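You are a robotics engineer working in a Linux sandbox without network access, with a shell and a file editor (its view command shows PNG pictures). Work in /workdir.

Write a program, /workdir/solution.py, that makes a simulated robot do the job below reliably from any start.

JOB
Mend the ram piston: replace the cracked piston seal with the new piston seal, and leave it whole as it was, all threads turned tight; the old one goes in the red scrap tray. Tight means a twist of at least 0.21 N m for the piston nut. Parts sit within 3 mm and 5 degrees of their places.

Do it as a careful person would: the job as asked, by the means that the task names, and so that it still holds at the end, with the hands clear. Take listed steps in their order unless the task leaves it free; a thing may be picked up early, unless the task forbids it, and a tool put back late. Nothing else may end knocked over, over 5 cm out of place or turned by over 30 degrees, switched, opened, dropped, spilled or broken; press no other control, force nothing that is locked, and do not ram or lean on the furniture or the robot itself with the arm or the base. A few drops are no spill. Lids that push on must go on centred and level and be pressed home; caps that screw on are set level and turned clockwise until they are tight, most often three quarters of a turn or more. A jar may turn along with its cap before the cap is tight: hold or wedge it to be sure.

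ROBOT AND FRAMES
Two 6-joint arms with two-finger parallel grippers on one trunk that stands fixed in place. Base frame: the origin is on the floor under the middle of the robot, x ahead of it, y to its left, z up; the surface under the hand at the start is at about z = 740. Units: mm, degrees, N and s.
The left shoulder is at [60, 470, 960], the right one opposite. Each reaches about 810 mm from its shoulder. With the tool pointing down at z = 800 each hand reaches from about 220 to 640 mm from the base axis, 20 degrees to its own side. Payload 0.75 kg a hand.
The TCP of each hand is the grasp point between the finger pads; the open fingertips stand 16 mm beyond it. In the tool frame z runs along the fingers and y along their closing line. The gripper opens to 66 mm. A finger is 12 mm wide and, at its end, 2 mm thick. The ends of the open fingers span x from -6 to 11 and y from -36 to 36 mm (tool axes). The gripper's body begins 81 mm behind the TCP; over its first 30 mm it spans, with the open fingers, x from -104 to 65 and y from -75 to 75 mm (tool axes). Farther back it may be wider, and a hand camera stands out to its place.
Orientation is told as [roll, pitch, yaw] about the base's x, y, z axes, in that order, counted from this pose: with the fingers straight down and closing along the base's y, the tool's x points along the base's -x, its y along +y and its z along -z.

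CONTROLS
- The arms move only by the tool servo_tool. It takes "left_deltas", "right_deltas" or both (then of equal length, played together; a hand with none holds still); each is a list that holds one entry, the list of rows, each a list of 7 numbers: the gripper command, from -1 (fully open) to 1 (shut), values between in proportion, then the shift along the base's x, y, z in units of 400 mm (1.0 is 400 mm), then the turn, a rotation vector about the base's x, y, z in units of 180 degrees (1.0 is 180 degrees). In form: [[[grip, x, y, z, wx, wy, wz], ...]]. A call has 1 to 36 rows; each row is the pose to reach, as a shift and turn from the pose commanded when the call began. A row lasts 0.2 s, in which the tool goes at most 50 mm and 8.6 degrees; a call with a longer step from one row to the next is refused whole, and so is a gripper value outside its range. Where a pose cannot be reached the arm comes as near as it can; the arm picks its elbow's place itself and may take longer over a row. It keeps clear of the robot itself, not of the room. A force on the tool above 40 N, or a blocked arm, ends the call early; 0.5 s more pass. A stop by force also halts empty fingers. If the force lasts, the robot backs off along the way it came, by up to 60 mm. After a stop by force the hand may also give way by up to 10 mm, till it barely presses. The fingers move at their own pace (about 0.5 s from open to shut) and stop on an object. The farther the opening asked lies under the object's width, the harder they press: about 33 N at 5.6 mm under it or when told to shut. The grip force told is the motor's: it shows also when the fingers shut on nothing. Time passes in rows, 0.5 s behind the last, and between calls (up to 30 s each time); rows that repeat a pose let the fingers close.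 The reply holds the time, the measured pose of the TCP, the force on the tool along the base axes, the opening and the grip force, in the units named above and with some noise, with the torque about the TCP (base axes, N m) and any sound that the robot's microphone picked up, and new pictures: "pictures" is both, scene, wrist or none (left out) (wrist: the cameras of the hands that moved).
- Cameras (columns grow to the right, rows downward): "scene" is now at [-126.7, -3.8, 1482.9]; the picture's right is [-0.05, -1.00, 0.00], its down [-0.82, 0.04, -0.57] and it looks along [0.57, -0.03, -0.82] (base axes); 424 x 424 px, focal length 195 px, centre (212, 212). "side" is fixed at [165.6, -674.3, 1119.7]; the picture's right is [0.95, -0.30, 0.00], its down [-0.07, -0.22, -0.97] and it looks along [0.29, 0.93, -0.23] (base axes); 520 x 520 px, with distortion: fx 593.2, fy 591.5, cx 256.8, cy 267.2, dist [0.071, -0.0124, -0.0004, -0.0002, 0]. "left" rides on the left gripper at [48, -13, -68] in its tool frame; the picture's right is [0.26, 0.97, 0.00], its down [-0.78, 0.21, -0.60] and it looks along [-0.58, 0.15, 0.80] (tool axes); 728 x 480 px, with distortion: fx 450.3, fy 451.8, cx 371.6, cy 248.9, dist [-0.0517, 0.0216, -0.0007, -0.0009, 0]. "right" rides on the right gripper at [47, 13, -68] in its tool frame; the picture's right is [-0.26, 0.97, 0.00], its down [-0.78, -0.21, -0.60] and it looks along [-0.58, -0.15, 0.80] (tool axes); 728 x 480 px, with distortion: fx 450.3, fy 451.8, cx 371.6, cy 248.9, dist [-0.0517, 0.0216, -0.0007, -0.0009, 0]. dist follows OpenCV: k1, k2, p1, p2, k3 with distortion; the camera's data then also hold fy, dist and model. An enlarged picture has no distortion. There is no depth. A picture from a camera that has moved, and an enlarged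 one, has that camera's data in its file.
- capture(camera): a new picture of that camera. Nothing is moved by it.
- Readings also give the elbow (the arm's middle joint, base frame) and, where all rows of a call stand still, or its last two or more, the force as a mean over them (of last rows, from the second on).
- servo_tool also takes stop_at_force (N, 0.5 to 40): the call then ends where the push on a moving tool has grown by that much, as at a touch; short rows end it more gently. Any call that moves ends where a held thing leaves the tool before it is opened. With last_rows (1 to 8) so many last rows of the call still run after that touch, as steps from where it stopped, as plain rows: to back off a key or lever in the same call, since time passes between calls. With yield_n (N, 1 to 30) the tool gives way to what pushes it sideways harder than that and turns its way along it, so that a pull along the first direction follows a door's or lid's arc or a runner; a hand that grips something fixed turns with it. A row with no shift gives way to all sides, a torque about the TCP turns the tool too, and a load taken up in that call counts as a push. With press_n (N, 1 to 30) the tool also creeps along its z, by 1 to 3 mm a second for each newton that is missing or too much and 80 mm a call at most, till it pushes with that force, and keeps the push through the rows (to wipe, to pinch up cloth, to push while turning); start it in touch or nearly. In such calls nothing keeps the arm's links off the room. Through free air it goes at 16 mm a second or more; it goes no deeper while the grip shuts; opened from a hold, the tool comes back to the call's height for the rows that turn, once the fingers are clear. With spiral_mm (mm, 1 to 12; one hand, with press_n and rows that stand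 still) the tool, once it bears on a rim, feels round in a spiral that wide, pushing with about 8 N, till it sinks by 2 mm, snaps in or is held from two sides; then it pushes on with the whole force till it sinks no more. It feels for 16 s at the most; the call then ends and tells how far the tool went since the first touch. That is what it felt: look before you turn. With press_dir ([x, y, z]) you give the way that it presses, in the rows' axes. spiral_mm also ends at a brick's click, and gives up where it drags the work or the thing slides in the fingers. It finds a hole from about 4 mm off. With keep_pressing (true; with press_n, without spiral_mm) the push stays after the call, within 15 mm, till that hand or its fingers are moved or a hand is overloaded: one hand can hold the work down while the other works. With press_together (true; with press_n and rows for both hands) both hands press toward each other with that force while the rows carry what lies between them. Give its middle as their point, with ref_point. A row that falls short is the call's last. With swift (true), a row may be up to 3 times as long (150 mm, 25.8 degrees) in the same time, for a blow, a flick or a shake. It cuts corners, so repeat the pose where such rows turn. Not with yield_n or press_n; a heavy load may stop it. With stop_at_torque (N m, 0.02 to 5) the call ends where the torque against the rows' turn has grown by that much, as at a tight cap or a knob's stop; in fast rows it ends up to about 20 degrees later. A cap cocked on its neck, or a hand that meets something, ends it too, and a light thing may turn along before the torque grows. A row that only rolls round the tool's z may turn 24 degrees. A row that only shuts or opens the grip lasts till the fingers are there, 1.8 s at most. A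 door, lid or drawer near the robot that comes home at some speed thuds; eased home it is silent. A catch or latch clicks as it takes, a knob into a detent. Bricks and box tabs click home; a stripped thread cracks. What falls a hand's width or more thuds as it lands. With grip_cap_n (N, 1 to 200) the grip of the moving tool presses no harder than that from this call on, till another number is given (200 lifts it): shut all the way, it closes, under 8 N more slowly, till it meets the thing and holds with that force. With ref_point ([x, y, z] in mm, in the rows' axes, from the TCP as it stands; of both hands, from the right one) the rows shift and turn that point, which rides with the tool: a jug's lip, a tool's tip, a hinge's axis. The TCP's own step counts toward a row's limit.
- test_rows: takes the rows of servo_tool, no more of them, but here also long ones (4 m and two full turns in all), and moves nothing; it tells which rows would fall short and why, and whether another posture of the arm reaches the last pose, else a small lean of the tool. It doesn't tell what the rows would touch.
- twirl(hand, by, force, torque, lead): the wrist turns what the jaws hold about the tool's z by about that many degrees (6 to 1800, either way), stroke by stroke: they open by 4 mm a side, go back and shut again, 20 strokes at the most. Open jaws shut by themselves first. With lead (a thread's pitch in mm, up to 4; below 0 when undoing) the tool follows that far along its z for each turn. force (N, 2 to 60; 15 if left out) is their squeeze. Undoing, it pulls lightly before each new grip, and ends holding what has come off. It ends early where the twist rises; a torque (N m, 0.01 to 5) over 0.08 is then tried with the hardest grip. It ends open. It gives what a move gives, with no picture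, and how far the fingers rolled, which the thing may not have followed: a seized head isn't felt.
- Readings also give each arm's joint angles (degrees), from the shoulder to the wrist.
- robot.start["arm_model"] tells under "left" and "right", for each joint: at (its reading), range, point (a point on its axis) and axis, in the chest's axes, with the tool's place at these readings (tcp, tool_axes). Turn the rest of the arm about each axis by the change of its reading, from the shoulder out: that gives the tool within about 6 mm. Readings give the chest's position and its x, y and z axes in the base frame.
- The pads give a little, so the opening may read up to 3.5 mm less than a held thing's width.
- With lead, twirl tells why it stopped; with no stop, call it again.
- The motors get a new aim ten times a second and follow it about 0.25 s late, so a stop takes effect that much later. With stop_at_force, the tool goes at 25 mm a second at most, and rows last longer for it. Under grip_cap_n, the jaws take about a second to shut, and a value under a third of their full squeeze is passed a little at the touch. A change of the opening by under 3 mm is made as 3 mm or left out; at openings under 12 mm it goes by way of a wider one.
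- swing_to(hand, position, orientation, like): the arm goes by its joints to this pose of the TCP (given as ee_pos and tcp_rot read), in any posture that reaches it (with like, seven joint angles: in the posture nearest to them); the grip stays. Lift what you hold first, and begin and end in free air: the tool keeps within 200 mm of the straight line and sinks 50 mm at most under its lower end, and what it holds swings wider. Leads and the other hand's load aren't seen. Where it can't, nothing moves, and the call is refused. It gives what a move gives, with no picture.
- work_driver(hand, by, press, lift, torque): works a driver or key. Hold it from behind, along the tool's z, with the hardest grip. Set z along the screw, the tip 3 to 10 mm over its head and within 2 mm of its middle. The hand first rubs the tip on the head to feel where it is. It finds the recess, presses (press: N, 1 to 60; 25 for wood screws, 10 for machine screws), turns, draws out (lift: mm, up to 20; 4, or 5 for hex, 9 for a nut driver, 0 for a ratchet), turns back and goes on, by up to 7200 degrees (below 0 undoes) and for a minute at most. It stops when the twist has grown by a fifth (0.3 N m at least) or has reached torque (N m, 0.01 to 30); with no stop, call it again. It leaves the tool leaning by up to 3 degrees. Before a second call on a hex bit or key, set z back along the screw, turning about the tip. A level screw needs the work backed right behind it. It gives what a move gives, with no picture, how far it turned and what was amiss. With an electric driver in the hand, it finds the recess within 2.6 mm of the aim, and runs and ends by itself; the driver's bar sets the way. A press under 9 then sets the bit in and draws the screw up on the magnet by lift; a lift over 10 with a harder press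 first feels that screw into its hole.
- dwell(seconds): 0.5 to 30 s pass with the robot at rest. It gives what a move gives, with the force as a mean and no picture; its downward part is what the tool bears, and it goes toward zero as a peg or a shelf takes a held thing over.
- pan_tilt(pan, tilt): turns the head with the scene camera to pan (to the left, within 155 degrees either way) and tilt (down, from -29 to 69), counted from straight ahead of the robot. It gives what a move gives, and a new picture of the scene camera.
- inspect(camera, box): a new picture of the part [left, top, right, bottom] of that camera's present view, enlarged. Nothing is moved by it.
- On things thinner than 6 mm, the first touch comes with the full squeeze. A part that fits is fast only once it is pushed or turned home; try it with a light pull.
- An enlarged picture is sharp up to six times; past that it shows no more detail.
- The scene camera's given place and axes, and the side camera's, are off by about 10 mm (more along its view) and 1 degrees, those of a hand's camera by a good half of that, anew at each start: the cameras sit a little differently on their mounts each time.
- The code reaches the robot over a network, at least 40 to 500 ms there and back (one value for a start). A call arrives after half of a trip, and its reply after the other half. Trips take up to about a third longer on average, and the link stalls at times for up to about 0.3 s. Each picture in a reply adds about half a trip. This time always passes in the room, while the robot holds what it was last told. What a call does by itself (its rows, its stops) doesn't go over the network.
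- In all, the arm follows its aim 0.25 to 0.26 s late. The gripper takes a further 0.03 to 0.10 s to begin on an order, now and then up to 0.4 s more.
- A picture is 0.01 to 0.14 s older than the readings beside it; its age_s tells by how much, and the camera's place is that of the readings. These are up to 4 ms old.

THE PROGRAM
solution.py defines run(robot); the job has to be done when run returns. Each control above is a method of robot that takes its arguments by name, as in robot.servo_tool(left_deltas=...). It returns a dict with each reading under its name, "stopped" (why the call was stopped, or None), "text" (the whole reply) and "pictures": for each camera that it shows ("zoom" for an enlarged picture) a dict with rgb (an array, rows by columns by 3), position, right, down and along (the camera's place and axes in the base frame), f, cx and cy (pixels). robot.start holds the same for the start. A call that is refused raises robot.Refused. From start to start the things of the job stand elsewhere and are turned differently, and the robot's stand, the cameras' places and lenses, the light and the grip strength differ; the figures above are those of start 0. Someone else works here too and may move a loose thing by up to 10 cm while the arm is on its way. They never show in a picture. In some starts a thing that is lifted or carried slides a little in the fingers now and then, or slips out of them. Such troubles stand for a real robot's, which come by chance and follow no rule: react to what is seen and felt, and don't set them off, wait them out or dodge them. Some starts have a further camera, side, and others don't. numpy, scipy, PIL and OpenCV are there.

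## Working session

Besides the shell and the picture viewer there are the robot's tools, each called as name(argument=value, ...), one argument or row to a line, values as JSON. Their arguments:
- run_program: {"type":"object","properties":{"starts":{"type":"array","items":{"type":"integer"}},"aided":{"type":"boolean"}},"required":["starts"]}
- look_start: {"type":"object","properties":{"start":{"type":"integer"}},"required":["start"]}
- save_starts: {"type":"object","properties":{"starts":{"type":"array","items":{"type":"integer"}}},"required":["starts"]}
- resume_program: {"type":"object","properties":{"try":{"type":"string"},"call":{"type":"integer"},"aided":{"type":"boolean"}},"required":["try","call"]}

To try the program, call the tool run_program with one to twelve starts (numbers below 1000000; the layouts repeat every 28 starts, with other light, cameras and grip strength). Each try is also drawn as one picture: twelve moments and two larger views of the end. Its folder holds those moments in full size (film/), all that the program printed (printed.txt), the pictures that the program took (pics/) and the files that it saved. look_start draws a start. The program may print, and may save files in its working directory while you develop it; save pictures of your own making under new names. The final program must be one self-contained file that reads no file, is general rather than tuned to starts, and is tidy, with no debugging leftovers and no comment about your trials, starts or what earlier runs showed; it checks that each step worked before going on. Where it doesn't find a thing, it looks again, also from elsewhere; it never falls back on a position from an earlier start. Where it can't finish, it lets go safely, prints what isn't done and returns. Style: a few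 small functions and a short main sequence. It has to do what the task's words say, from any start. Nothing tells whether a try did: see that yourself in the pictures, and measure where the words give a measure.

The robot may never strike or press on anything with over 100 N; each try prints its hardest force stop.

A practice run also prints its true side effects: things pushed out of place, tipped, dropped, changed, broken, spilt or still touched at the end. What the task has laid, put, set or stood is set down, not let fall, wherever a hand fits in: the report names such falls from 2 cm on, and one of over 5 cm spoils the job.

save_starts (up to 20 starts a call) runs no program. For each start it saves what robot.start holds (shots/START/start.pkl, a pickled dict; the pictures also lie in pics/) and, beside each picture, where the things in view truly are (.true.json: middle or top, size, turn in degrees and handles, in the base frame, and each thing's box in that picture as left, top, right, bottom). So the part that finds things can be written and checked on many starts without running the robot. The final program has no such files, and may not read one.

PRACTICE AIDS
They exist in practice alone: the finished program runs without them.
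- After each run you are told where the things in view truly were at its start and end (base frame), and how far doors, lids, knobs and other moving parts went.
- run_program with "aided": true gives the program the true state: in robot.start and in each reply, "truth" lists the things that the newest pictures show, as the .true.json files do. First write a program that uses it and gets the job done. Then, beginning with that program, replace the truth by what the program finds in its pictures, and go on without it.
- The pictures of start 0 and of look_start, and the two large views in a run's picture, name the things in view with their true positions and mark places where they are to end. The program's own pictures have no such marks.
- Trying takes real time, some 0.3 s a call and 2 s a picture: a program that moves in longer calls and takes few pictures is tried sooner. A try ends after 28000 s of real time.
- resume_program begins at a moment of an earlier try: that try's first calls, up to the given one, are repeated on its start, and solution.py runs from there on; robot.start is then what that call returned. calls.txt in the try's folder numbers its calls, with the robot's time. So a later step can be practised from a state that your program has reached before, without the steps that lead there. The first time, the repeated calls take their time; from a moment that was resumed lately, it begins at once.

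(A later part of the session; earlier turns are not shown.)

run_program(
  starts=[2,3,4,5,8,9,13,14,16,19,20,27],
  aided=true,
)

```text
start 2: the program ran to its end; ended at 1121 s after 694 calls; force stops 0; side effects: none; picture: runs/030_start2/film.png
truly, at the start (base frame, mm): piston body middle [460.0, 180.0, 854.0], turned -90.0 degrees; guide ring middle [460.0, 180.0, 842.0], turned -90.0 degrees; back-up ring middle [460.0, 180.0, 850.0], turned -90.0 degrees; new piston seal middle [371.0, 366.0, 746.0], turned 138.0 degrees; back-up ring middle [460.0, 180.0, 869.0], turned -90.0 degrees; guide ring middle [460.0, 180.0, 878.0], turned -90.0 degrees; piston end plate middle [460.0, 180.0, 888.0], turned -90.0 degrees; thrust washer middle [460.0, 180.0, 898.0], turned -90.0 degrees; piston nut middle [460.0, 180.0, 909.0], turned -90.0 degrees; cracked piston seal middle [460.0, 180.0, 860.0], turned -90.0 degrees; scrap top [460.0, -105.0, 744.0], turned -90.0 degrees; red scrap tray middle [460.0, -105.0, 757.0], turned -90.0 degrees
truly, at the end (base frame, mm): piston body middle [460.0, 180.0, 854.0], turned -90.0 degrees; guide ring middle [460.0, 179.0, 842.0], turned -90.0 degrees; back-up ring middle [460.0, 179.0, 850.0], turned -90.0 degrees; new piston seal middle [460.0, 180.0, 860.0], turned 136.0 degrees; back-up ring middle [460.0, 180.0, 869.0], turned -90.0 degrees; guide ring middle [460.0, 179.0, 878.0], turned -89.0 degrees; piston end plate middle [460.0, 180.0, 888.0], turned -89.0 degrees; thrust washer middle [460.0, 180.0, 898.0], turned -90.0 degrees; piston nut middle [460.0, 180.0, 909.0], turned -162.0 degrees; cracked piston seal middle [474.0, -99.0, 750.0], turned 167.0 degrees; scrap top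 [461.0, -105.0, 744.0], turned -90.0 degrees; red scrap tray middle [461.0, -105.0, 757.0], turned -90.0 degrees; leaflet middle [766.0, 218.0, 873.0], turned -94.0 degrees
#659 l roll(1) -61.1 [461.4 179.2 921.2] [ -0.2   0.4 152.2] F [-1.2, 2.9, -0.2] Tz 0.07 w 29.1
    #661 l jaws(1) 50.0 [461.4 177.6 920.8] [ -0.4   0.9 152.2] F [0.7, -0.9, -0.1] Tz 0.02 w 50.2
    #663 l roll(2) 299.6 [461.3 179.  921.4] [-0.4  0.  91.3] F [-4.0, 3.7, -1.0] Tz -0.06 w 50.2
    #664 l settle(1) miss [-0.7 -0.4  0.5  0.1 -0.  -0.3] [460.4 179.4 921.8] [-0.1  0.1 92.2] F [-1.4, 1.5, -1.0] Tz -0.06 w 50.2
    #665 l jaws(1) 0.0 [460.7 179.3 921.9] [-0.2  0.  92.2] F [-1.2, 2.8, 0.1] Tz -0.03 w 29.1
    #668 l push(3) -4.0 -> 3.9 [460.9 179.4 921.8] [-0.2  0.  92.3] F [-0.1, 0.2, 4.8] Tz -0.08 w 29.1
    #669 l roll(1) -120.0 [460.9 179.3 921.3] [ -0.2  -0.2 -26.7] F [-1.1, 2.1, 3.6] Tz 0.12 w 29.1
    #670 l roll(1) -120.0 [460.6 179.2 920.7] [  -0.    -0.4 -147.1] F [1.7, 0.4, 4.1] Tz 0.09 w 29.1
    #671 l roll(1) -61.0 [460.5 179.3 920.4] [ -0.1   0.5 152.2] F [-2.5, 3.7, 0.0] Tz 0.07 w 29.1
    #673 l jaws(1) 50.0 [460.6 179.1 920.5] [ -0.2   0.5 152.4] F [-2.3, 2.2, -0.6] Tz -0.08 w 50.2
    #675 l roll(2) 299.4 [460.3 179.2 920.2] [-0.3  0.1 91.2] F [0.0, 0.3, -0.9] Tz -0.06 w 50.2
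    #676 l jaws(1) 0.0 [460.7 179.3 920.3] [-0.3  0.  91.7] F [-1.5, 1.4, -0.6] Tz -0.04 w 29.1
    #680 l push(4) -4.0 -> 3.9 [460.8 179.4 920.2] [-0.3  0.1 91.7] F [-3.3, 3.6, 2.7] Tz -0.06 w 29.1
    #681 l roll(1) -120.0 [460.8 179.4 919.7] [ -0.2  -0.3 -27.4] F [3.9, -1.4, 6.7] Tz 0.07 w 29.1
   !! #682 stopped in row 12 (left hand): the torque grew by the amount asked; the commanded pose is now the measured one []
    #682 l roll(1) -120.0 [460.6 179.4 919.2] [   0.2   -0.7 -130.1] F [-0.4, 1.7, -0.1] Tz -0.61 w 29.1
    #683 l roll(1) -3.0 [460.6 179.3 919.2] [   0.2   -0.7 -130.3] F [0.9, -1.5, -0.2] Tz 0.46 w 29.1
    #684 l roll(1) -3.0 [460.6 179.5 919.2] [   0.2   -0.7 -133. ] F [1.8, -2.5, 1.9] Tz 0.7 w 29.1
    #686 l jaws(1) 50.0 [460.4 179.3 918.8] [   0.2   -0.7 -131.9] F [-1.5, -0.4, -0.3] Tz -0.06 w 50.2
    #687 l jaws(1) 66.0 [460.6 179.6 918.8] [   0.3   -0.7 -131.8] F [-1.0, 0.6, -0.1] Tz -0.07 w 65.9
    #688 l roll(1) 94.9 [460.8 176.9 917.3] [ -1.1  -0.9 -37.4] F [6.2, -4.3, 0.6] Tz -0.07 w 65.9
    #691 fit piston nut on ram q 0.81 [460.4 179.5 900.4] [  -1.2    1.3 -131.3] moved [-1.4  0.7  0.1] tilt 1.4
      truth [('piston nu', [460.0, 180.0, 909.0], 0)]
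>> #691 t 1116 clear_hands 
    #694 l settle(1) miss [ 0.3 -1.7 -1.5  0.1  0.3 -0.2] [ 399.7  331.7 1021.5] [-0.1 -0.3  0.2] F [0.1, 0.0, 0.8] Tz 0.05 w 65.9
cpu 33.140636689

start 3: the program ran to its end; ended at 1410 s after 732 calls; force stops 0; side effects: none; picture: runs/030_start3/film.png
truly, at the start (base frame, mm): piston body middle [460.0, 180.0, 854.0], turned -90.0 degrees; guide ring middle [460.0, 180.0, 842.0], turned -90.0 degrees; back-up ring middle [460.0, 180.0, 850.0], turned -90.0 degrees; new piston seal middle [355.0, 244.0, 746.0], turned 83.0 degrees; back-up ring middle [460.0, 180.0, 869.0], turned -90.0 degrees; guide ring middle [460.0, 180.0, 878.0], turned -90.0 degrees; piston end plate middle [460.0, 180.0, 888.0], turned -90.0 degrees; thrust washer middle [460.0, 180.0, 898.0], turned -90.0 degrees; piston nut middle [460.0, 180.0, 909.0], turned -90.0 degrees; cracked piston seal middle [460.0, 180.0, 860.0], turned -90.0 degrees; scrap top [460.0, -105.0, 744.0], turned -90.0 degrees; red scrap tray middle [460.0, -105.0, 757.0], turned -90.0 degrees
truly, at the end (base frame, mm): piston body middle [460.0, 180.0, 854.0], turned -89.0 degrees; guide ring middle [460.0, 180.0, 842.0], turned -89.0 degrees; back-up ring middle [460.0, 180.0, 850.0], turned -89.0 degrees; new piston seal middle [460.0, 180.0, 860.0], turned 80.0 degrees; back-up ring middle [460.0, 180.0, 869.0], turned -78.0 degrees; guide ring middle [459.0, 181.0, 878.0], turned -89.0 degrees; piston end plate middle [460.0, 180.0, 888.0], turned -91.0 degrees; thrust washer middle [460.0, 180.0, 898.0], turned -91.0 degrees; piston nut middle [460.0, 180.0, 909.0], turned -173.0 degrees; cracked piston seal middle [455.0, -105.0, 750.0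], turned -176.0 degrees; scrap top [461.0, -104.0, 744.0], turned -90.0 degrees; red scrap tray middle [461.0, -104.0, 757.0], turned -90.0 degrees; leaflet middle [762.0, 208.0, 873.0], turned -73.0 degrees
.  922.5] [  0.6   0.3 151.5] F [0.2, 0.7, -0.7] Tz -0.11 w 50.0
    #690 l roll(2) 299.9 [459.7 178.1 923.1] [ 0.   0.3 90.8] F [1.3, -1.0, -0.1] Tz -0.07 w 50.0
    #698 l settle(8) miss [ 0.4 -0.7 -0.1 -0.3 -0.2 -0.2] [459.3 177.5 922.6] [ 0.3 -0.1 91.6] F [-2.5, 2.5, 0.4] Tz -0.04 w 50.0
    #699 l jaws(1) 0.0 [460.7 176.5 922.7] [-0.2 -0.2 91.7] F [-3.6, 2.6, -0.3] Tz -0.02 w 29.2
    #702 l push(3) -4.0 -> 3.9 [460.8 176.5 922.6] [-0.3 -0.1 91.7] F [7.7, -4.3, 7.8] Tz -0.02 w 29.2
    #703 l roll(1) -120.0 [460.5 176.9 921.7] [ -0.2  -0.1 -28.1] F [-2.9, 2.4, 0.7] Tz 0.15 w 29.2
    #704 l roll(1) -120.0 [460.9 176.9 921.4] [  -0.1   -0.2 -147.6] F [-3.0, 3.4, 0.5] Tz 0.1 w 29.2
    #705 l roll(1) -60.9 [460.9 176.5 921.1] [  0.1   0.3 151.3] F [-0.3, 0.5, 0.4] Tz 0.1 w 29.2
    #707 l jaws(1) 50.0 [461.9 176.2 921.3] [ -0.3   0.6 151.2] F [0.7, -1.0, -0.1] Tz -0.01 w 50.0
    #709 l roll(2) 299.8 [462.5 175.9 921.4] [-0.6  0.2 90.5] F [-2.9, 2.3, -0.4] Tz -0.06 w 50.0
    #713 l settle(4) miss [-0.4  0.6  0.1 -0.   0.  -0. ] [460.1 176.2 920.8] [-0.  -0.1 91. ] F [2.8, -1.6, -0.5] Tz 0.07 w 50.0
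    #714 l jaws(1) 0.0 [460.8 176.5 920.9] [-0.2 -0.1 90.6] F [4.8, -1.3, -0.1] Tz -0.03 w 29.2
    #718 l push(4) -4.0 -> 3.9 [460.9 176.5 920.8] [-0.3 -0.1 90.7] F [3.4, -2.5, 3.3] Tz 0.0 w 29.2
    #719 l roll(1) -120.0 [460.1 177.  920.5] [ -0.2  -0.1 -28.7] F [2.5, -0.8, 1.7] Tz 0.08 w 29.2
   !! #720 stopped in row 13 (left hand): the torque grew by the amount asked; the commanded pose is now the measured one []
    #720 l roll(1) -120.0 [461.  177.1 919.9] [   0.2   -0.1 -142.5] F [0.6, 1.9, 0.1] Tz -0.5 w 29.2
    #721 l roll(1) -3.0 [461.  177.2 919.8] [  -0.1   -0.2 -143.1] F [-2.8, 2.2, -0.1] Tz 0.58 w 29.2
    #722 l roll(1) -3.0 [461.2 177.2 919.8] [  -0.1   -0.3 -145.8] F [0.8, -1.5, -0.2] Tz 0.66 w 29.2
    #724 l jaws(1) 50.0 [460.  177.9 919.7] [  -0.3    0.1 -145.1] F [-2.7, 1.8, 0.6] Tz -0.08 w 50.0
    #725 l jaws(1) 66.0 [461.3 176.9 919.8] [  -0.    -0.4 -144.9] F [3.1, -2.5, 0.9] Tz -0.12 w 66.0
    #726 l roll(1) 108.0 [460.9 175.5 919.1] [ -0.7  -0.3 -37.5] F [4.1, -3.2, 0.5] Tz -0.08 w 66.0
    #729 fit piston nut on ram q 0.81 [461.4 177.2 899.3] [  -1.4    0.3 -144.3] moved [-0.1  1.2 -1. ] tilt 1.1
      truth [('piston nu', [460.0, 180.0, 909.0], 0)]
>> #729 t 1403 clear_hands 
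    #732 l settle(1) miss [ 0.  -1.6 -0.2 -0.  -0.1 -0.2] [ 400.   331.6 1020.2] [0.  0.1 0.2] F [1.3, -0.3, 1.2] Tz -0.05 w 66.0
cpu 38.066312919000005

start 4: the program ran to its end; ended at 1125 s after 706 calls; force stops 0; side effects: none; picture: runs/030_start4/film.png
truly, at the start (base frame, mm): piston body middle [460.0, 180.0, 854.0], turned -90.0 degrees; guide ring middle [460.0, 180.0, 842.0], turned -90.0 degrees; back-up ring middle [460.0, 180.0, 850.0], turned -90.0 degrees; new piston seal middle [577.0, 110.0, 746.0], turned -44.0 degrees; back-up ring middle [460.0, 180.0, 869.0], turned -90.0 degrees; guide ring middle [460.0, 180.0, 878.0], turned -90.0 degrees; piston end plate middle [460.0, 180.0, 888.0], turned -90.0 degrees; thrust washer middle [460.0, 180.0, 898.0], turned -90.0 degrees; piston nut middle [460.0, 180.0, 909.0], turned -90.0 degrees; cracked piston seal middle [460.0, 180.0, 860.0], turned -90.0 degrees; scrap top [460.0, -105.0, 744.0], turned -90.0 degrees; red scrap tray middle [460.0, -105.0, 757.0], turned -90.0 degrees
truly, at the end (base frame, mm): piston body middle [460.0, 180.0, 854.0], turned -91.0 degrees; guide ring middle [460.0, 180.0, 842.0], turned -91.0 degrees; back-up ring middle [460.0, 180.0, 850.0], turned -92.0 degrees; new piston seal middle [460.0, 180.0, 860.0], turned -13.0 degrees; back-up ring middle [460.0, 180.0, 869.0], turned -45.0 degrees; guide ring middle [460.0, 180.0, 878.0], turned -102.0 degrees; piston end plate middle [460.0, 180.0, 888.0], turned -91.0 degrees; thrust washer middle [459.0, 180.0, 898.0], turned -91.0 degrees; piston nut middle [460.0, 180.0, 909.0], turned -173.0 degrees; cracked piston seal middle [467.0, -107.0, 750.0], turned 175.0 degrees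; scrap top [460.0, -106.0, 744.0], turned -90.0 degrees; red scrap tray middle [460.0, -106.0, 757.0], turned -90.0 degrees; leaflet middle [774.0, 238.0, 873.0], turned -81.0 degrees
 #673 l roll(1) -61.8 [457.9 178.3 921.9] [  0.3   0.2 153.2] F [2.0, -1.0, 4.2] Tz 0.11 w 29.0
    #675 l jaws(1) 50.0 [457.8 178.1 922. ] [  0.1   0.2 153.6] F [0.5, 0.1, 0.2] Tz -0.04 w 50.0
    #677 l roll(2) 299.3 [457.3 177.4 922.8] [ 0.2  0.4 92.2] F [-1.6, 0.9, -1.0] Tz -0.07 w 50.0
    #678 l jaws(1) 0.0 [459.1 177.8 922.9] [-0.2  0.3 92.7] F [1.1, -0.1, 0.0] Tz -0.09 w 29.0
    #680 l push(2) -4.0 -> 3.8 [459.2 177.8 922.7] [-0.4  0.3 92.7] F [2.8, -1.6, 4.9] Tz -0.04 w 29.0
    #681 l roll(1) -120.0 [459.2 177.5 922.4] [ -0.4  -0.1 -26.4] F [-0.1, 1.9, -0.4] Tz 0.09 w 29.0
    #682 l roll(1) -120.0 [459.1 177.4 921.9] [  -0.1   -0.4 -146.2] F [-0.5, 1.2, 0.1] Tz 0.11 w 29.0
    #683 l roll(1) -60.0 [459.1 177.4 921.6] [ -0.1   0.4 153.4] F [2.5, -1.5, 4.3] Tz 0.12 w 29.0
    #685 l jaws(1) 50.0 [459.2 177.4 921.7] [ -0.2   0.5 153.5] F [-1.0, 0.4, -0.9] Tz -0.07 w 50.0
    #687 l roll(2) 300.1 [459.8 177.1 921.9] [-0.6  0.2 93.3] F [-0.8, 1.8, -1.1] Tz -0.03 w 50.0
    #688 l settle(1) miss [-0.7  0.2  0.   0.1 -0.  -0.8] [458.3 177.8 921.8] [-0.   0.1 94.3] F [4.3, -2.6, -0.4] Tz -0.08 w 50.0
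    #689 l jaws(1) 0.0 [458.9 177.9 922. ] [-0.2 -0.1 94.3] F [0.1, 0.3, -0.5] Tz -0.04 w 29.0
    #692 l push(3) -4.0 -> 3.9 [459.  178.  921.9] [-0.3 -0.  94.3] F [3.6, -1.4, 5.9] Tz -0.06 w 29.0
    #693 l roll(1) -120.0 [459.5 177.4 921.8] [ -0.4  -0.4 -24.8] F [6.4, -3.5, 2.2] Tz 0.1 w 29.0
   !! #694 stopped in row 13 (left hand): the torque grew by the amount asked; the commanded pose is now the measured one []
    #694 l roll(1) -120.0 [458.1 176.9 920.9] [   0.2   -0.3 -141.6] F [-0.5, 1.2, 0.7] Tz -0.42 w 29.0
    #695 l roll(1) -3.0 [458.1 176.9 920.9] [   0.2   -0.3 -142.1] F [-2.2, 0.5, -0.4] Tz 0.53 w 29.0
    #696 l roll(1) -3.0 [458.  176.9 920.9] [   0.1   -0.3 -144.9] F [-0.1, -1.4, -0.3] Tz 0.65 w 29.0
    #698 l jaws(1) 50.0 [458.  176.4 920.7] [  -0.1   -0.7 -144.5] F [-0.5, 0.2, 0.0] Tz -0.05 w 50.0
    #699 l jaws(1) 66.0 [458.4 176.8 920.7] [   0.2   -0.4 -144.4] F [-0.9, 1.1, -1.0] Tz -0.05 w 66.1
    #700 l roll(1) 108.4 [459.2 176.8 920.7] [ -0.1  -0.6 -36. ] F [3.0, -2.7, 0.7] Tz -0.06 w 66.1
    #703 fit piston nut on ram q 0.84 [459.5 178.4 899.8] [  -0.9    1.2 -144.2] moved [ 0.7  2.9 -1.4] tilt 1.1
      truth [('piston nu', [460.0, 180.0, 909.0], 0)]
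>> #703 t 1120 clear_hands 
    #706 l settle(1) miss [ 0.8  0.6  1.4 -0.1 -0.5 -0.3] [ 399.2  329.4 1018.6] [0.1 0.5 0.3] F [0.5, -0.4, -0.4] Tz 0.07 w 66.1
cpu 38.431081967

start 5: the program ran to its end; ended at 1334 s after 710 calls; force stops 0; side effects: none; picture: runs/030_start5/film.png
truly, at the start (base frame, mm): piston body middle [460.0, 280.0, 854.0], turned -90.0 degrees; guide ring middle [460.0, 280.0, 842.0], turned -90.0 degrees; back-up ring middle [460.0, 280.0, 850.0], turned -90.0 degrees; new piston seal middle [533.0, 424.0, 746.0], turned -80.0 degrees; back-up ring middle [460.0, 280.0, 869.0], turned -90.0 degrees; guide ring middle [460.0, 280.0, 878.0], turned -90.0 degrees; piston end plate middle [460.0, 280.0, 888.0], turned -90.0 degrees; thrust washer middle [460.0, 280.0, 898.0], turned -90.0 degrees; piston nut middle [460.0, 280.0, 909.0], turned -90.0 degrees; cracked piston seal middle [460.0, 280.0, 860.0], turned -90.0 degrees; scrap top [460.0, -5.0, 744.0], turned -90.0 degrees
truly, at the end (base frame, mm): piston body middle [460.0, 280.0, 854.0], turned -91.0 degrees; guide ring middle [460.0, 280.0, 842.0], turned -90.0 degrees; back-up ring middle [460.0, 281.0, 850.0], turned -90.0 degrees; new piston seal middle [460.0, 280.0, 860.0], turned -81.0 degrees; back-up ring middle [460.0, 280.0, 869.0], turned -101.0 degrees; guide ring middle [459.0, 281.0, 878.0], turned -90.0 degrees; piston end plate middle [460.0, 280.0, 888.0], turned -92.0 degrees; thrust washer middle [460.0, 280.0, 898.0], turned -91.0 degrees; piston nut middle [460.0, 280.0, 909.0], turned 179.0 degrees; cracked piston seal middle [466.0, -12.0, 750.0], turned -178.0 degrees; scrap top [460.0, -5.0, 744.0], turned -90.0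 degrees; red scrap tray middle [460.0, -5.0, 757.0], turned -90.0 degrees; leaflet middle [749.0, 329.0, 873.0], turned -104.0 degrees
 Tz 0.09 w 29.2
    #675 l roll(1) -60.2 [458.9 280.6 923.8] [ -1.    0.1 166.6] F [3.0, -1.1, 4.0] Tz 0.09 w 29.2
    #677 l jaws(1) 50.0 [460.  280.6 923.6] [ -1.6   0.2 167.2] F [4.0, -1.2, 1.2] Tz -0.05 w 50.0
    #679 l roll(2) 299.6 [458.4 280.1 923.9] [ -0.7  -0.2 106.3] F [-1.1, 1.2, -0.5] Tz -0.01 w 50.0
    #680 l jaws(1) 0.0 [458.9 280.4 923.9] [ -0.8  -0.3 106.6] F [-3.2, 0.6, 0.7] Tz 0.03 w 29.2
    #683 l push(3) -4.0 -> 3.7 [458.9 280.6 923.6] [ -1.   -0.3 106.6] F [0.8, -0.6, 7.4] Tz -0.05 w 29.2
    #684 l roll(1) -120.0 [458.5 280.8 923.2] [ -0.1  -0.6 -12.2] F [-3.1, 0.4, 0.6] Tz 0.1 w 29.2
    #685 l roll(1) -120.0 [459.2 281.  922.5] [   0.8   -0.5 -132.3] F [1.8, -2.3, 5.6] Tz 0.15 w 29.2
    #686 l roll(1) -60.7 [459.1 280.8 922.2] [ -1.1  -0.  166.6] F [-0.4, 0.0, 1.8] Tz 0.06 w 29.2
    #688 l jaws(1) 50.0 [460.  280.6 922.2] [ -1.6   0.  166.8] F [1.2, -0.2, 0.1] Tz -0.04 w 50.0
    #690 l roll(2) 300.1 [460.4 280.2 922.2] [ -1.2  -0.7 106.3] F [-0.2, 0.1, 0.4] Tz -0.05 w 50.0
    #692 l settle(2) miss [ 0.2 -0.2  0.2 -0.2  0.1 -0.2] [457.7 281.  921.4] [  0.1  -0.2 107.2] F [-1.6, 0.3, -1.5] Tz 0.04 w 50.0
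    #693 l jaws(1) 0.0 [458.8 281.  921.9] [ -0.2  -0.3 107.2] F [-3.2, 0.1, 0.3] Tz 0.05 w 29.2
    #696 l push(3) -4.0 -> 3.9 [459.  281.1 921.8] [ -0.3  -0.2 107.1] F [1.7, -0.9, 5.7] Tz 0.01 w 29.2
    #697 l roll(1) -120.0 [459.3 280.6 921.2] [ -0.   -0.3 -12.2] F [-1.1, -0.1, 0.7] Tz 0.07 w 29.2
    #698 l roll(1) -120.0 [458.7 280.2 920.5] [   0.3    0.  -131.8] F [0.8, -0.8, 3.8] Tz 0.26 w 29.2
   !! #699 stopped in row 4 (left hand): the torque grew by the amount asked; the commanded pose is now the measured one []
    #699 l roll(1) -60.9 [458.3 280.1 920.4] [   0.2    0.2 -147.5] F [1.8, 0.4, 2.9] Tz -0.68 w 28.8
    #700 l roll(1) -3.0 [458.2 280.1 920.4] [   0.1    0.2 -147.7] F [-1.5, -0.4, 1.3] Tz 0.45 w 28.8
    #701 l roll(1) -3.0 [458.  280.2 920.5] [  -0.1    0.  -150.1] F [0.4, -1.2, 2.6] Tz 0.77 w 28.8
    #703 l jaws(1) 50.0 [458.1 280.1 920.5] [  -0.    -0.  -148.8] F [1.3, -0.4, 0.2] Tz -0.05 w 50.0
    #704 l jaws(1) 66.0 [458.2 280.  920.4] [   0.    -0.2 -148.7] F [1.6, -1.1, 0.6] Tz -0.11 w 66.0
    #705 l roll(1) 127.4 [458.1 279.3 917.7] [ -0.3  -0.5 -21.6] F [1.9, -0.2, -0.1] Tz -0.02 w 66.0
    #708 fit piston nut on ram q 0.81 [458.2 280.5 902.5] [ -1.6  -0.4 -91.6] moved [-0.1  1.4  1.8] tilt 1.5
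      truth [('piston nu', [460.0, 280.0, 909.0], 0)]
>> #708 t 1329 clear_hands 
cpu 36.353058413

start 8: the program ran to its end; ended at 1168 s after 698 calls; force stops 0; side effects: none; picture: runs/030_start8/film.png
truly, at the start (base frame, mm): piston body middle [460.0, 130.0, 854.0], turned -90.0 degrees; guide ring middle [460.0, 130.0, 842.0], turned -90.0 degrees; back-up ring middle [460.0, 130.0, 850.0], turned -90.0 degrees; new piston seal middle [462.0, 336.0, 746.0], turned -12.0 degrees; back-up ring middle [460.0, 130.0, 869.0], turned -90.0 degrees; guide ring middle [460.0, 130.0, 878.0], turned -90.0 degrees; piston end plate middle [460.0, 130.0, 888.0], turned -90.0 degrees; thrust washer middle [460.0, 130.0, 898.0], turned -90.0 degrees; piston nut middle [460.0, 130.0, 909.0], turned -90.0 degrees; cracked piston seal middle [460.0, 130.0, 860.0], turned -90.0 degrees; scrap top [460.0, -155.0, 744.0], turned -90.0 degrees; red scrap tray middle [460.0, -155.0, 757.0], turned -90.0 degrees; leaflet middle [697.0, 124.0, 873.0], turned -104.0 degrees
truly, at the end (base frame, mm): piston body middle [460.0, 130.0, 854.0], turned -93.0 degrees; guide ring middle [460.0, 130.0, 842.0], turned -93.0 degrees; back-up ring middle [460.0, 130.0, 850.0], turned -94.0 degrees; new piston seal middle [460.0, 129.0, 860.0], turned -12.0 degrees; back-up ring middle [460.0, 130.0, 869.0], turned -89.0 degrees; guide ring middle [460.0, 129.0, 878.0], turned -90.0 degrees; piston end plate middle [460.0, 130.0, 888.0], turned -91.0 degrees; thrust washer middle [461.0, 130.0, 898.0], turned -44.0 degrees; piston nut middle [460.0, 130.0, 909.0], turned -159.0 degrees; cracked piston seal middle [467.0, -154.0, 750.0], turned 175.0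 degrees; scrap top [461.0, -155.0, 744.0], turned -90.0 degrees; red scrap tray middle [461.0, -155.0, 757.0], turned -90.0 degrees; leaflet middle [697.0, 124.0, 873.0], turned -104.0 degrees
8 922.9] [  0.6  -0.2 148.2] F [-5.3, 4.8, -1.8] Tz -0.05 w 50.1
    #666 l roll(2) 299.4 [461.8 129.  921. ] [ 0.   0.1 87.3] F [1.2, -1.6, -0.7] Tz -0.08 w 50.1
    #668 l settle(2) miss [-0.4  0.7  1.2 -0.  -0.1 -0.2] [461.1 128.  921.3] [ 0.1  0.1 87.8] F [1.8, -1.2, -0.1] Tz 0.01 w 50.1
    #669 l jaws(1) 0.0 [461.3 128.7 921.4] [ 0.1 -0.1 87.9] F [3.1, -2.8, 0.2] Tz -0.03 w 29.2
    #671 l push(2) -4.0 -> 3.9 [461.4 128.7 921.3] [-0.2 -0.  87.9] F [4.8, -4.4, 6.5] Tz -0.08 w 29.2
    #672 l roll(1) -120.0 [460.9 129.7 920.8] [ -0.2  -0.  -31.3] F [-2.0, 3.8, -0.6] Tz 0.1 w 29.2
    #673 l roll(1) -120.0 [462.1 129.7 920.3] [  -0.1   -0.1 -151.6] F [3.1, -1.6, 1.1] Tz 0.11 w 29.2
    #674 l roll(1) -60.7 [462.  129.  920.1] [ -0.1   0.1 147.9] F [3.7, -2.1, 0.9] Tz 0.1 w 29.2
    #676 l jaws(1) 50.0 [461.5 129.4 920.2] [  0.1  -0.  147.8] F [2.8, -2.2, -1.1] Tz -0.03 w 50.1
    #678 l roll(2) 299.7 [461.5 129.6 920.8] [ 0.1 -0.  87.1] F [-0.5, 1.2, -0.5] Tz -0.07 w 50.1
    #679 l settle(1) miss [-0.9  0.   1.   0.1  0.1 -0.3] [461.6 128.7 920.2] [-0.2 -0.  87.9] F [2.9, -2.8, -0.1] Tz -0.05 w 50.1
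    #680 l jaws(1) 0.0 [461.6 129.  920.3] [-0.1 -0.1 87.9] F [0.9, 1.1, 0.4] Tz -0.05 w 29.2
    #684 l push(4) -4.0 -> 3.9 [461.7 129.1 920.2] [-0.4 -0.1 87.9] F [6.0, -3.1, 6.0] Tz -0.03 w 29.2
    #685 l roll(1) -120.0 [461.1 129.7 919.9] [ -0.3  -0.1 -31. ] F [2.1, -0.4, 0.2] Tz 0.12 w 29.2
   !! #686 stopped in row 12 (left hand): the torque grew by the amount asked; the commanded pose is now the measured one []
    #686 l roll(1) -120.0 [462.  129.6 919.4] [  -0.1   -0.1 -131.2] F [1.8, -0.3, 1.4] Tz -0.59 w 29.2
    #687 l roll(1) -3.0 [461.7 129.6 919.5] [  -0.1   -0.  -131.8] F [-4.8, 4.6, -0.7] Tz 0.26 w 29.2
    #688 l roll(1) -3.0 [461.8 129.6 919.3] [  -0.2   -0.1 -134.1] F [0.2, -1.2, 2.0] Tz 0.75 w 29.2
    #690 l jaws(1) 50.0 [460.5 129.3 919.2] [  -0.5   -0.  -133. ] F [-1.5, 1.1, -0.6] Tz -0.11 w 50.1
    #691 l jaws(1) 66.0 [460.7 129.2 919.2] [  -0.5   -0.1 -132.9] F [0.4, -0.4, 0.8] Tz -0.07 w 66.0
    #692 l roll(1) 92.0 [460.6 127.5 919.4] [ -0.9   0.  -41.3] F [2.6, -2.8, -0.2] Tz -0.06 w 66.0
    #695 fit piston nut on ram q 0.85 [461.7 129.8 899.3] [  -1.     1.1 -132.2] moved [-1.   0.6 -1.4] tilt 1.2
      truth [('piston nu', [460.0, 130.0, 909.0], 0)]
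>> #695 t 1162 clear_hands 
    #698 l settle(1) miss [ 0.6 -1.   2.  -0.1 -0.1  0.1] [ 399.4  331.  1018. ] [ 0.1  0.1 -0.1] F [-0.9, 0.2, -0.5] Tz 0.02 w 66.0
cpu 37.992391297

start 9: the program ran to its end; ended at 1096 s after 658 calls; force stops 0; side effects: none; picture: runs/030_start9/film.png
truly, at the start (base frame, mm): piston body middle [460.0, 230.0, 854.0], turned -90.0 degrees; guide ring middle [460.0, 230.0, 842.0], turned -90.0 degrees; back-up ring middle [460.0, 230.0, 850.0], turned -90.0 degrees; new piston seal middle [334.0, 351.0, 746.0], turned 20.0 degrees; back-up ring middle [460.0, 230.0, 869.0], turned -90.0 degrees; guide ring middle [460.0, 230.0, 878.0], turned -90.0 degrees; piston end plate middle [460.0, 230.0, 888.0], turned -90.0 degrees; thrust washer middle [460.0, 230.0, 898.0], turned -90.0 degrees; piston nut middle [460.0, 230.0, 909.0], turned -90.0 degrees; cracked piston seal middle [460.0, 230.0, 860.0], turned -90.0 degrees; scrap top [460.0, -55.0, 744.0], turned -90.0 degrees; red scrap tray middle [460.0, -55.0, 757.0], turned -90.0 degrees; leaflet middle [733.0, 348.0, 873.0], turned -80.0 degrees
truly, at the end (base frame, mm): piston body middle [460.0, 230.0, 854.0], turned -93.0 degrees; guide ring middle [460.0, 229.0, 842.0], turned -94.0 degrees; back-up ring middle [460.0, 229.0, 850.0], turned -94.0 degrees; new piston seal middle [460.0, 229.0, 860.0], turned 19.0 degrees; back-up ring middle [460.0, 229.0, 869.0], turned -91.0 degrees; guide ring middle [460.0, 229.0, 878.0], turned -91.0 degrees; piston end plate middle [460.0, 230.0, 888.0], turned -91.0 degrees; thrust washer middle [460.0, 230.0, 898.0], turned -91.0 degrees; piston nut middle [460.0, 230.0, 909.0], turned -161.0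 degrees; cracked piston seal middle [463.0, -57.0, 750.0], turned -174.0 degrees; scrap top [462.0, -54.0, 744.0], turned -90.0 degrees; red scrap tray middle [462.0, -54.0, 757.0], turned -90.0 degrees; leaflet middle [733.0, 348.0, 873.0], turned -80.0 degrees
.7 228.4 924.1] [ -0.7   0.7 158.5] F [-0.1, 0.2, 0.1] Tz 0.03 w 50.0
    #620 l roll(2) 299.9 [461.4 228.2 923.3] [-1.   0.  97.8] F [1.6, -0.9, 0.4] Tz -0.05 w 50.0
    #622 l settle(2) miss [-0.2  1.  -0.1  0.1  0.1 -0.1] [458.9 227.4 923.7] [-0.2 -0.  98.5] F [-2.5, 1.2, -0.7] Tz -0.02 w 50.0
    #623 l jaws(1) 0.0 [459.6 227.8 924.2] [-0.1 -0.2 98.6] F [-1.0, 1.1, -0.2] Tz -0.04 w 29.2
    #625 l push(2) -4.0 -> 3.9 [459.7 227.8 924.1] [-0.1 -0.2 98.6] F [1.1, 1.5, 4.2] Tz -0.05 w 29.2
    #626 l roll(1) -120.0 [458.9 229.  923.1] [  0.    0.1 -20.9] F [-2.3, 2.9, 2.2] Tz 0.11 w 29.2
    #627 l roll(1) -120.0 [460.  229.2 922.9] [   0.2   -0.2 -140.7] F [1.8, 1.3, 0.8] Tz 0.07 w 29.2
    #628 l roll(1) -60.7 [460.  228.7 922.7] [ -0.4   0.3 159. ] F [2.3, 0.0, 0.3] Tz 0.13 w 29.2
    #630 l jaws(1) 50.0 [460.  228.7 923.2] [ -0.1   0.3 158.8] F [-4.0, 2.4, -1.0] Tz -0.01 w 50.0
    #632 l roll(2) 299.8 [461.9 227.7 923.6] [-0.7 -0.1 98.4] F [2.2, -0.6, -0.2] Tz -0.04 w 50.0
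    #640 l settle(8) miss [-0.1  0.3  0.6 -0.   0.2 -0.1] [458.8 228.1 921.5] [-0.1 -0.2 98.6] F [-1.3, 1.3, -0.5] Tz -0.04 w 50.0
    #641 l jaws(1) 0.0 [459.6 228.3 921.7] [-0.2 -0.3 98.6] F [-1.2, 0.8, 0.1] Tz -0.01 w 29.2
    #644 l push(3) -4.0 -> 3.9 [459.7 228.4 921.6] [-0.2 -0.3 98.6] F [1.2, -1.0, 5.8] Tz -0.08 w 29.2
    #645 l roll(1) -120.0 [459.  228.8 920.9] [  0.   -0.1 -20.6] F [0.1, -0.1, 6.8] Tz 0.07 w 29.2
   !! #646 stopped in row 13 (left hand): the torque grew by the amount asked; the commanded pose is now the measured one []
    #646 l roll(1) -120.0 [459.9 229.2 920.6] [   0.1   -0.2 -130.7] F [1.0, 0.4, 0.1] Tz -0.58 w 29.2
    #647 l roll(1) -3.0 [459.7 229.1 920.6] [   0.1   -0.2 -131.6] F [1.3, -1.4, 1.5] Tz 0.38 w 29.2
    #648 l roll(1) -3.0 [459.7 229.3 920.6] [  -0.    -0.4 -133.8] F [1.9, -2.0, 1.2] Tz 0.7 w 29.2
    #650 l jaws(1) 50.0 [459.6 229.1 920.6] [   0.1   -0.2 -132.8] F [-0.3, 0.7, -0.4] Tz -0.06 w 50.0
    #651 l jaws(1) 66.0 [459.6 229.1 920.6] [   0.1   -0.2 -132.8] F [0.8, -0.1, -0.1] Tz -0.01 w 65.9
    #652 l roll(1) 103.1 [459.6 227.7 919.5] [ -0.5  -0.4 -30.2] F [1.1, -1.1, -0.7] Tz -0.06 w 65.9
    #655 fit piston nut on ram q 0.82 [459.5 228.8 900.3] [ 1.1  1.6 48. ] moved [-0.7  0.6 -1.2] tilt 1.9
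      truth [('piston nu', [460.0, 230.0, 909.0], 0)]
>> #655 t 1091 clear_hands 
    #658 l settle(1) miss [ 0.5 -0.1  0.1 -0.2 -0.3 -0.2] [ 399.5  330.1 1019.9] [0.2 0.3 0.2] F [2.4, -0.9, 0.6] Tz -0.1 w 65.9
cpu 35.084218330999995

start 13: the program ran to its end; ended at 1240 s after 766 calls; force stops 0; side effects: none; picture: runs/030_start13/film.png
truly, at the start (base frame, mm): piston body middle [460.0, 130.0, 854.0], turned -90.0 degrees; guide ring middle [460.0, 130.0, 842.0], turned -90.0 degrees; back-up ring middle [460.0, 130.0, 850.0], turned -90.0 degrees; new piston seal middle [487.0, 287.0, 746.0], turned 113.0 degrees; back-up ring middle [460.0, 130.0, 869.0], turned -90.0 degrees; guide ring middle [460.0, 130.0, 878.0], turned -90.0 degrees; piston end plate middle [460.0, 130.0, 888.0], turned -90.0 degrees; thrust washer middle [460.0, 130.0, 898.0], turned -90.0 degrees; piston nut middle [460.0, 130.0, 909.0], turned -90.0 degrees; cracked piston seal middle [460.0, 130.0, 860.0], turned -90.0 degrees; scrap top [460.0, -155.0, 744.0], turned -90.0 degrees; red scrap tray middle [460.0, -155.0, 757.0], turned -90.0 degrees
truly, at the end (base frame, mm): piston body middle [460.0, 130.0, 854.0], turned -94.0 degrees; guide ring middle [460.0, 130.0, 842.0], turned -94.0 degrees; back-up ring middle [460.0, 130.0, 850.0], turned -94.0 degrees; new piston seal middle [459.0, 130.0, 860.0], turned 112.0 degrees; back-up ring middle [459.0, 130.0, 869.0], turned -90.0 degrees; guide ring middle [459.0, 130.0, 878.0], turned -91.0 degrees; piston end plate middle [460.0, 130.0, 888.0], turned -91.0 degrees; thrust washer middle [460.0, 130.0, 898.0], turned -90.0 degrees; piston nut middle [460.0, 130.0, 909.0], turned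 142.0 degrees; cracked piston seal middle [463.0, -173.0, 750.0], turned -176.0 degrees; scrap top [462.0, -155.0, 744.0], turned -90.0 degrees; red scrap tray middle [462.0, -155.0, 757.0], turned -90.0 degrees; leaflet middle [698.0, 154.0, 873.0], turned -85.0 degrees
149.8] F [2.8, -2.1, -0.1] Tz -0.06 w 50.0
    #733 l roll(2) 300.2 [457.4 128.  922.9] [-0.8  1.  89.7] F [1.7, -1.8, -1.6] Tz -0.07 w 50.0
    #737 l settle(4) miss [ 0.4  0.8 -0.3  0.  -0.1  0.1] [457.3 126.6 924.3] [ 0.   0.1 89.9] F [-4.7, 4.6, -1.8] Tz 0.04 w 50.0
    #738 l jaws(1) 0.0 [459.  126.8 924.3] [-0.2 -0.1 89.9] F [2.6, -1.9, 3.2] Tz -0.03 w 29.2
    #741 l push(3) -4.0 -> 3.9 [459.1 126.8 924.2] [-0.3 -0.1 89.9] F [1.5, -2.1, 8.8] Tz -0.02 w 29.2
    #742 l roll(1) -120.0 [458.5 127.6 923.7] [ -0.3  -0.1 -29.5] F [-4.1, 4.6, 5.0] Tz 0.08 w 29.2
    #743 l roll(1) -120.0 [459.5 127.9 923.2] [  -0.3   -0.2 -149.5] F [-0.1, -0.4, 3.5] Tz 0.1 w 29.2
    #744 l roll(1) -61.5 [459.8 126.9 922.8] [  0.3   0.3 149. ] F [-0.3, 0.0, 5.9] Tz 0.12 w 29.2
    #746 l jaws(1) 50.0 [460.3 126.5 922.9] [  0.1   0.3 148.9] F [-0.5, -0.5, -0.3] Tz 0.02 w 50.2
    #748 l roll(2) 300.1 [461.  127.3 923.8] [ 0.1  0.  88.4] F [-5.5, 5.5, -2.0] Tz -0.07 w 50.2
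    #750 l settle(2) miss [-0.9 -0.4 -0.6  0.2  0.1 -0.5] [458.6 127.8 923.2] [-0.2  0.  89.5] F [3.0, -1.6, -0.5] Tz 0.05 w 50.2
    #751 l jaws(1) 0.0 [459.  128.2 923.2] [-0.2 -0.1 89.4] F [1.0, -2.2, -0.2] Tz 0.1 w 29.0
    #752 l push(1) -4.0 -> 4.0 [459.3 128.2 923.2] [-0.3 -0.1 89.4] F [5.0, -4.5, 5.3] Tz 0.1 w 29.0
    #753 l roll(1) -120.0 [459.9 127.  922.9] [ -0.7  -0.6 -30.2] F [1.2, -1.5, -0.4] Tz 0.06 w 29.0
   !! #754 stopped in row 12 (left hand): the torque grew by the amount asked; the commanded pose is now the measured one []
    #754 l roll(1) -120.0 [458.1 126.4 922.5] [  -0.3   -1.2 -130.4] F [2.9, -2.2, 3.1] Tz -0.5 w 29.0
    #755 l roll(1) -3.0 [458.1 126.4 922.5] [  -0.3   -1.2 -130.6] F [4.5, -3.7, 2.8] Tz 0.6 w 28.9
    #757 l jaws(1) 50.0 [457.2 126.1 922.4] [  -0.8   -1.3 -129.5] F [-2.2, 2.4, -1.2] Tz -0.05 w 49.9
    #758 l jaws(1) 66.0 [457.4 125.9 922.5] [  -0.7   -1.4 -129.4] F [-1.4, -0.3, -0.3] Tz -0.07 w 65.9
    #759 l roll(1) 90.4 [457.7 124.7 921.7] [ -1.5  -0.6 -39.4] F [3.5, -3.2, 0.6] Tz -0.05 w 65.9
    #762 l settle(1) miss [-1.2  0.4  0.9  0.3  0.3 -0.2] [464.2 124.7 956. ] [ -0.3  -0.3 -10.8] F [1.1, -0.8, 0.5] Tz 0.01 w 65.9
    #763 fit piston nut on ram q 0.81 [458.9 128.2 901.6] [ 1.4  1.2 49.7] moved [-0.6  2.4 -0.8] tilt 1.8
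      truth [('piston nu', [460.0, 130.0, 909.0], 0)]
>> #763 t 1234 clear_hands 
    #766 l settle(1) miss [ 1.1 -0.3  1.4 -0.3 -0.5  0.1] [ 398.9  330.3 1018.6] [ 0.3  0.5 -0.1] F [3.4, -1.7, 1.5] Tz -0.04 w 65.9
cpu 38.008007169

start 14: the program ran to its end; ended at 1192 s after 731 calls; force stops 0; side effects: none; picture: runs/030_start14/film.png
truly, at the start (base frame, mm): piston body middle [460.0, 180.0, 854.0], turned -90.0 degrees; guide ring middle [460.0, 180.0, 842.0], turned -90.0 degrees; back-up ring middle [460.0, 180.0, 850.0], turned -90.0 degrees; new piston seal middle [331.0, 178.0, 746.0], turned 26.0 degrees; back-up ring middle [460.0, 180.0, 869.0], turned -90.0 degrees; guide ring middle [460.0, 180.0, 878.0], turned -90.0 degrees; piston end plate middle [460.0, 180.0, 888.0], turned -90.0 degrees; thrust washer middle [460.0, 180.0, 898.0], turned -90.0 degrees; piston nut middle [460.0, 180.0, 909.0], turned -90.0 degrees; cracked piston seal middle [460.0, 180.0, 860.0], turned -90.0 degrees; scrap top [460.0, -105.0, 744.0], turned -90.0 degrees; red scrap tray middle [460.0, -105.0, 757.0], turned -90.0 degrees
truly, at the end (base frame, mm): piston body middle [460.0, 180.0, 854.0], turned -91.0 degrees; guide ring middle [461.0, 179.0, 842.0], turned -92.0 degrees; back-up ring middle [461.0, 179.0, 850.0], turned -91.0 degrees; new piston seal middle [461.0, 179.0, 860.0], turned 55.0 degrees; back-up ring middle [460.0, 179.0, 869.0], turned -105.0 degrees; guide ring middle [460.0, 179.0, 878.0], turned -97.0 degrees; piston end plate middle [460.0, 180.0, 888.0], turned -90.0 degrees; thrust washer middle [460.0, 180.0, 898.0], turned -91.0 degrees; piston nut middle [460.0, 180.0, 909.0], turned -156.0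 degrees; cracked piston seal middle [455.0, -88.0, 750.0], turned 177.0 degrees; scrap top [460.0, -105.0, 744.0], turned -90.0 degrees; red scrap tray middle [460.0, -105.0, 757.0], turned -90.0 degrees; leaflet middle [711.0, 275.0, 873.0], turned -74.0 degrees
9.2
    #701 l roll(1) -59.9 [461.3 182.6 924.5] [  0.   -0.1 151.9] F [-2.9, 1.1, 1.7] Tz 0.11 w 29.2
    #703 l jaws(1) 50.0 [463.  181.2 924.5] [ -0.6   0.2 151.7] F [0.3, -0.4, -1.4] Tz 0.02 w 50.0
    #705 l roll(2) 300.2 [462.9 182.  925.5] [-0.4 -0.2 91.6] F [2.1, -0.4, -0.7] Tz -0.09 w 50.0
    #706 l jaws(1) 0.0 [462.  181.6 925.4] [-0.2 -0.  91.9] F [0.0, -0.1, 0.8] Tz -0.12 w 29.2
    #707 l push(1) -4.0 -> 3.9 [462.  181.6 925.3] [-0.2 -0.  92.1] F [3.4, -3.3, 5.9] Tz 0.02 w 29.2
    #708 l roll(1) -120.0 [461.6 182.4 925. ] [ -0.   -0.2 -27.2] F [-0.8, 0.9, 2.8] Tz 0.08 w 29.2
    #709 l roll(1) -120.0 [462.1 182.6 924.5] [   0.2   -0.6 -147.1] F [0.4, -0.7, 1.7] Tz 0.1 w 29.2
    #710 l roll(1) -60.7 [461.9 182.1 924.2] [ -0.4   0.5 152.1] F [0.9, 0.0, 0.6] Tz 0.14 w 29.2
    #712 l jaws(1) 50.0 [462.  182.1 924.3] [ -0.5   0.5 152.1] F [-1.2, 0.8, -1.0] Tz -0.06 w 50.0
    #714 l roll(2) 299.9 [461.4 183.  924.3] [-0.2  0.1 91.8] F [-4.6, 3.4, -2.8] Tz -0.08 w 50.0
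    #715 l settle(1) miss [-0.5  0.1 -0.2  0.3  0.2 -0.5] [463.  182.  923.1] [-0.4  0.1 92.6] F [-3.2, 2.4, -1.5] Tz -0.07 w 50.0
    #716 l jaws(1) 0.0 [462.  181.6 923.3] [-0.2  0.3 92.7] F [-1.9, 1.6, 0.5] Tz -0.12 w 29.2
    #717 l push(1) -4.0 -> 3.9 [462.1 181.7 923.2] [-0.4  0.3 92.9] F [1.8, -1.7, 7.9] Tz -0.04 w 29.2
    #718 l roll(1) -120.0 [461.5 182.4 923. ] [ -0.1  -0.2 -26.5] F [-1.7, 0.3, 8.0] Tz 0.16 w 29.2
   !! #719 stopped in row 12 (left hand): the torque grew by the amount asked; the commanded pose is now the measured one []
    #719 l roll(1) -120.0 [462.1 182.6 922.7] [   0.2   -0.3 -126.8] F [-2.1, 1.7, -0.4] Tz -0.52 w 29.2
    #720 l roll(1) -3.0 [462.1 182.6 922.8] [   0.1   -0.3 -127.1] F [-1.6, 1.5, 0.3] Tz 0.46 w 29.2
    #721 l roll(1) -3.0 [462.2 182.9 922.7] [  -0.    -0.4 -129.8] F [-3.4, 1.3, -0.7] Tz 0.65 w 29.2
    #723 l jaws(1) 50.0 [461.6 183.3 922.2] [  -0.2   -0.2 -128.9] F [-2.7, 2.2, -1.0] Tz -0.1 w 50.0
    #724 l jaws(1) 66.0 [462.  182.7 922.4] [  -0.1   -0.4 -128.7] F [1.2, -0.3, -0.1] Tz -0.03 w 65.9
    #725 l roll(1) 92.0 [462.5 181.4 920.2] [ -0.7  -0.6 -37.4] F [3.7, -2.8, 1.0] Tz -0.09 w 65.9
    #728 fit piston nut on ram q 0.86 [461.8 182.3 900.9] [ 0.4  1.3 51.9] moved [ 0.3 -0.4 -1.8] tilt 1.3
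      truth [('piston nu', [460.0, 180.0, 909.0], 0)]
>> #728 t 1186 clear_hands 
    #731 l settle(1) miss [ 0.6 -0.7  0.5 -0.  -0.4  0.2] [ 399.4  330.7 1019.5] [ 0.   0.4 -0.2] F [-0.4, -1.1, -0.2] Tz 0.07 w 65.9
cpu 34.90085728

start 16: the program ran to its end; ended at 1201 s after 735 calls; force stops 0; side effects: none; picture: runs/030_start16/film.png
truly, at the start (base frame, mm): piston body middle [460.0, 180.0, 854.0], turned -90.0 degrees; guide ring middle [460.0, 180.0, 842.0], turned -90.0 degrees; back-up ring middle [460.0, 180.0, 850.0], turned -90.0 degrees; new piston seal middle [301.0, 202.0, 746.0], turned 48.0 degrees; back-up ring middle [460.0, 180.0, 869.0], turned -90.0 degrees; guide ring middle [460.0, 180.0, 878.0], turned -90.0 degrees; piston end plate middle [460.0, 180.0, 888.0], turned -90.0 degrees; thrust washer middle [460.0, 180.0, 898.0], turned -90.0 degrees; piston nut middle [460.0, 180.0, 909.0], turned -90.0 degrees; cracked piston seal middle [460.0, 180.0, 860.0], turned -90.0 degrees; scrap top [460.0, -105.0, 744.0], turned -90.0 degrees; red scrap tray middle [460.0, -105.0, 757.0], turned -90.0 degrees
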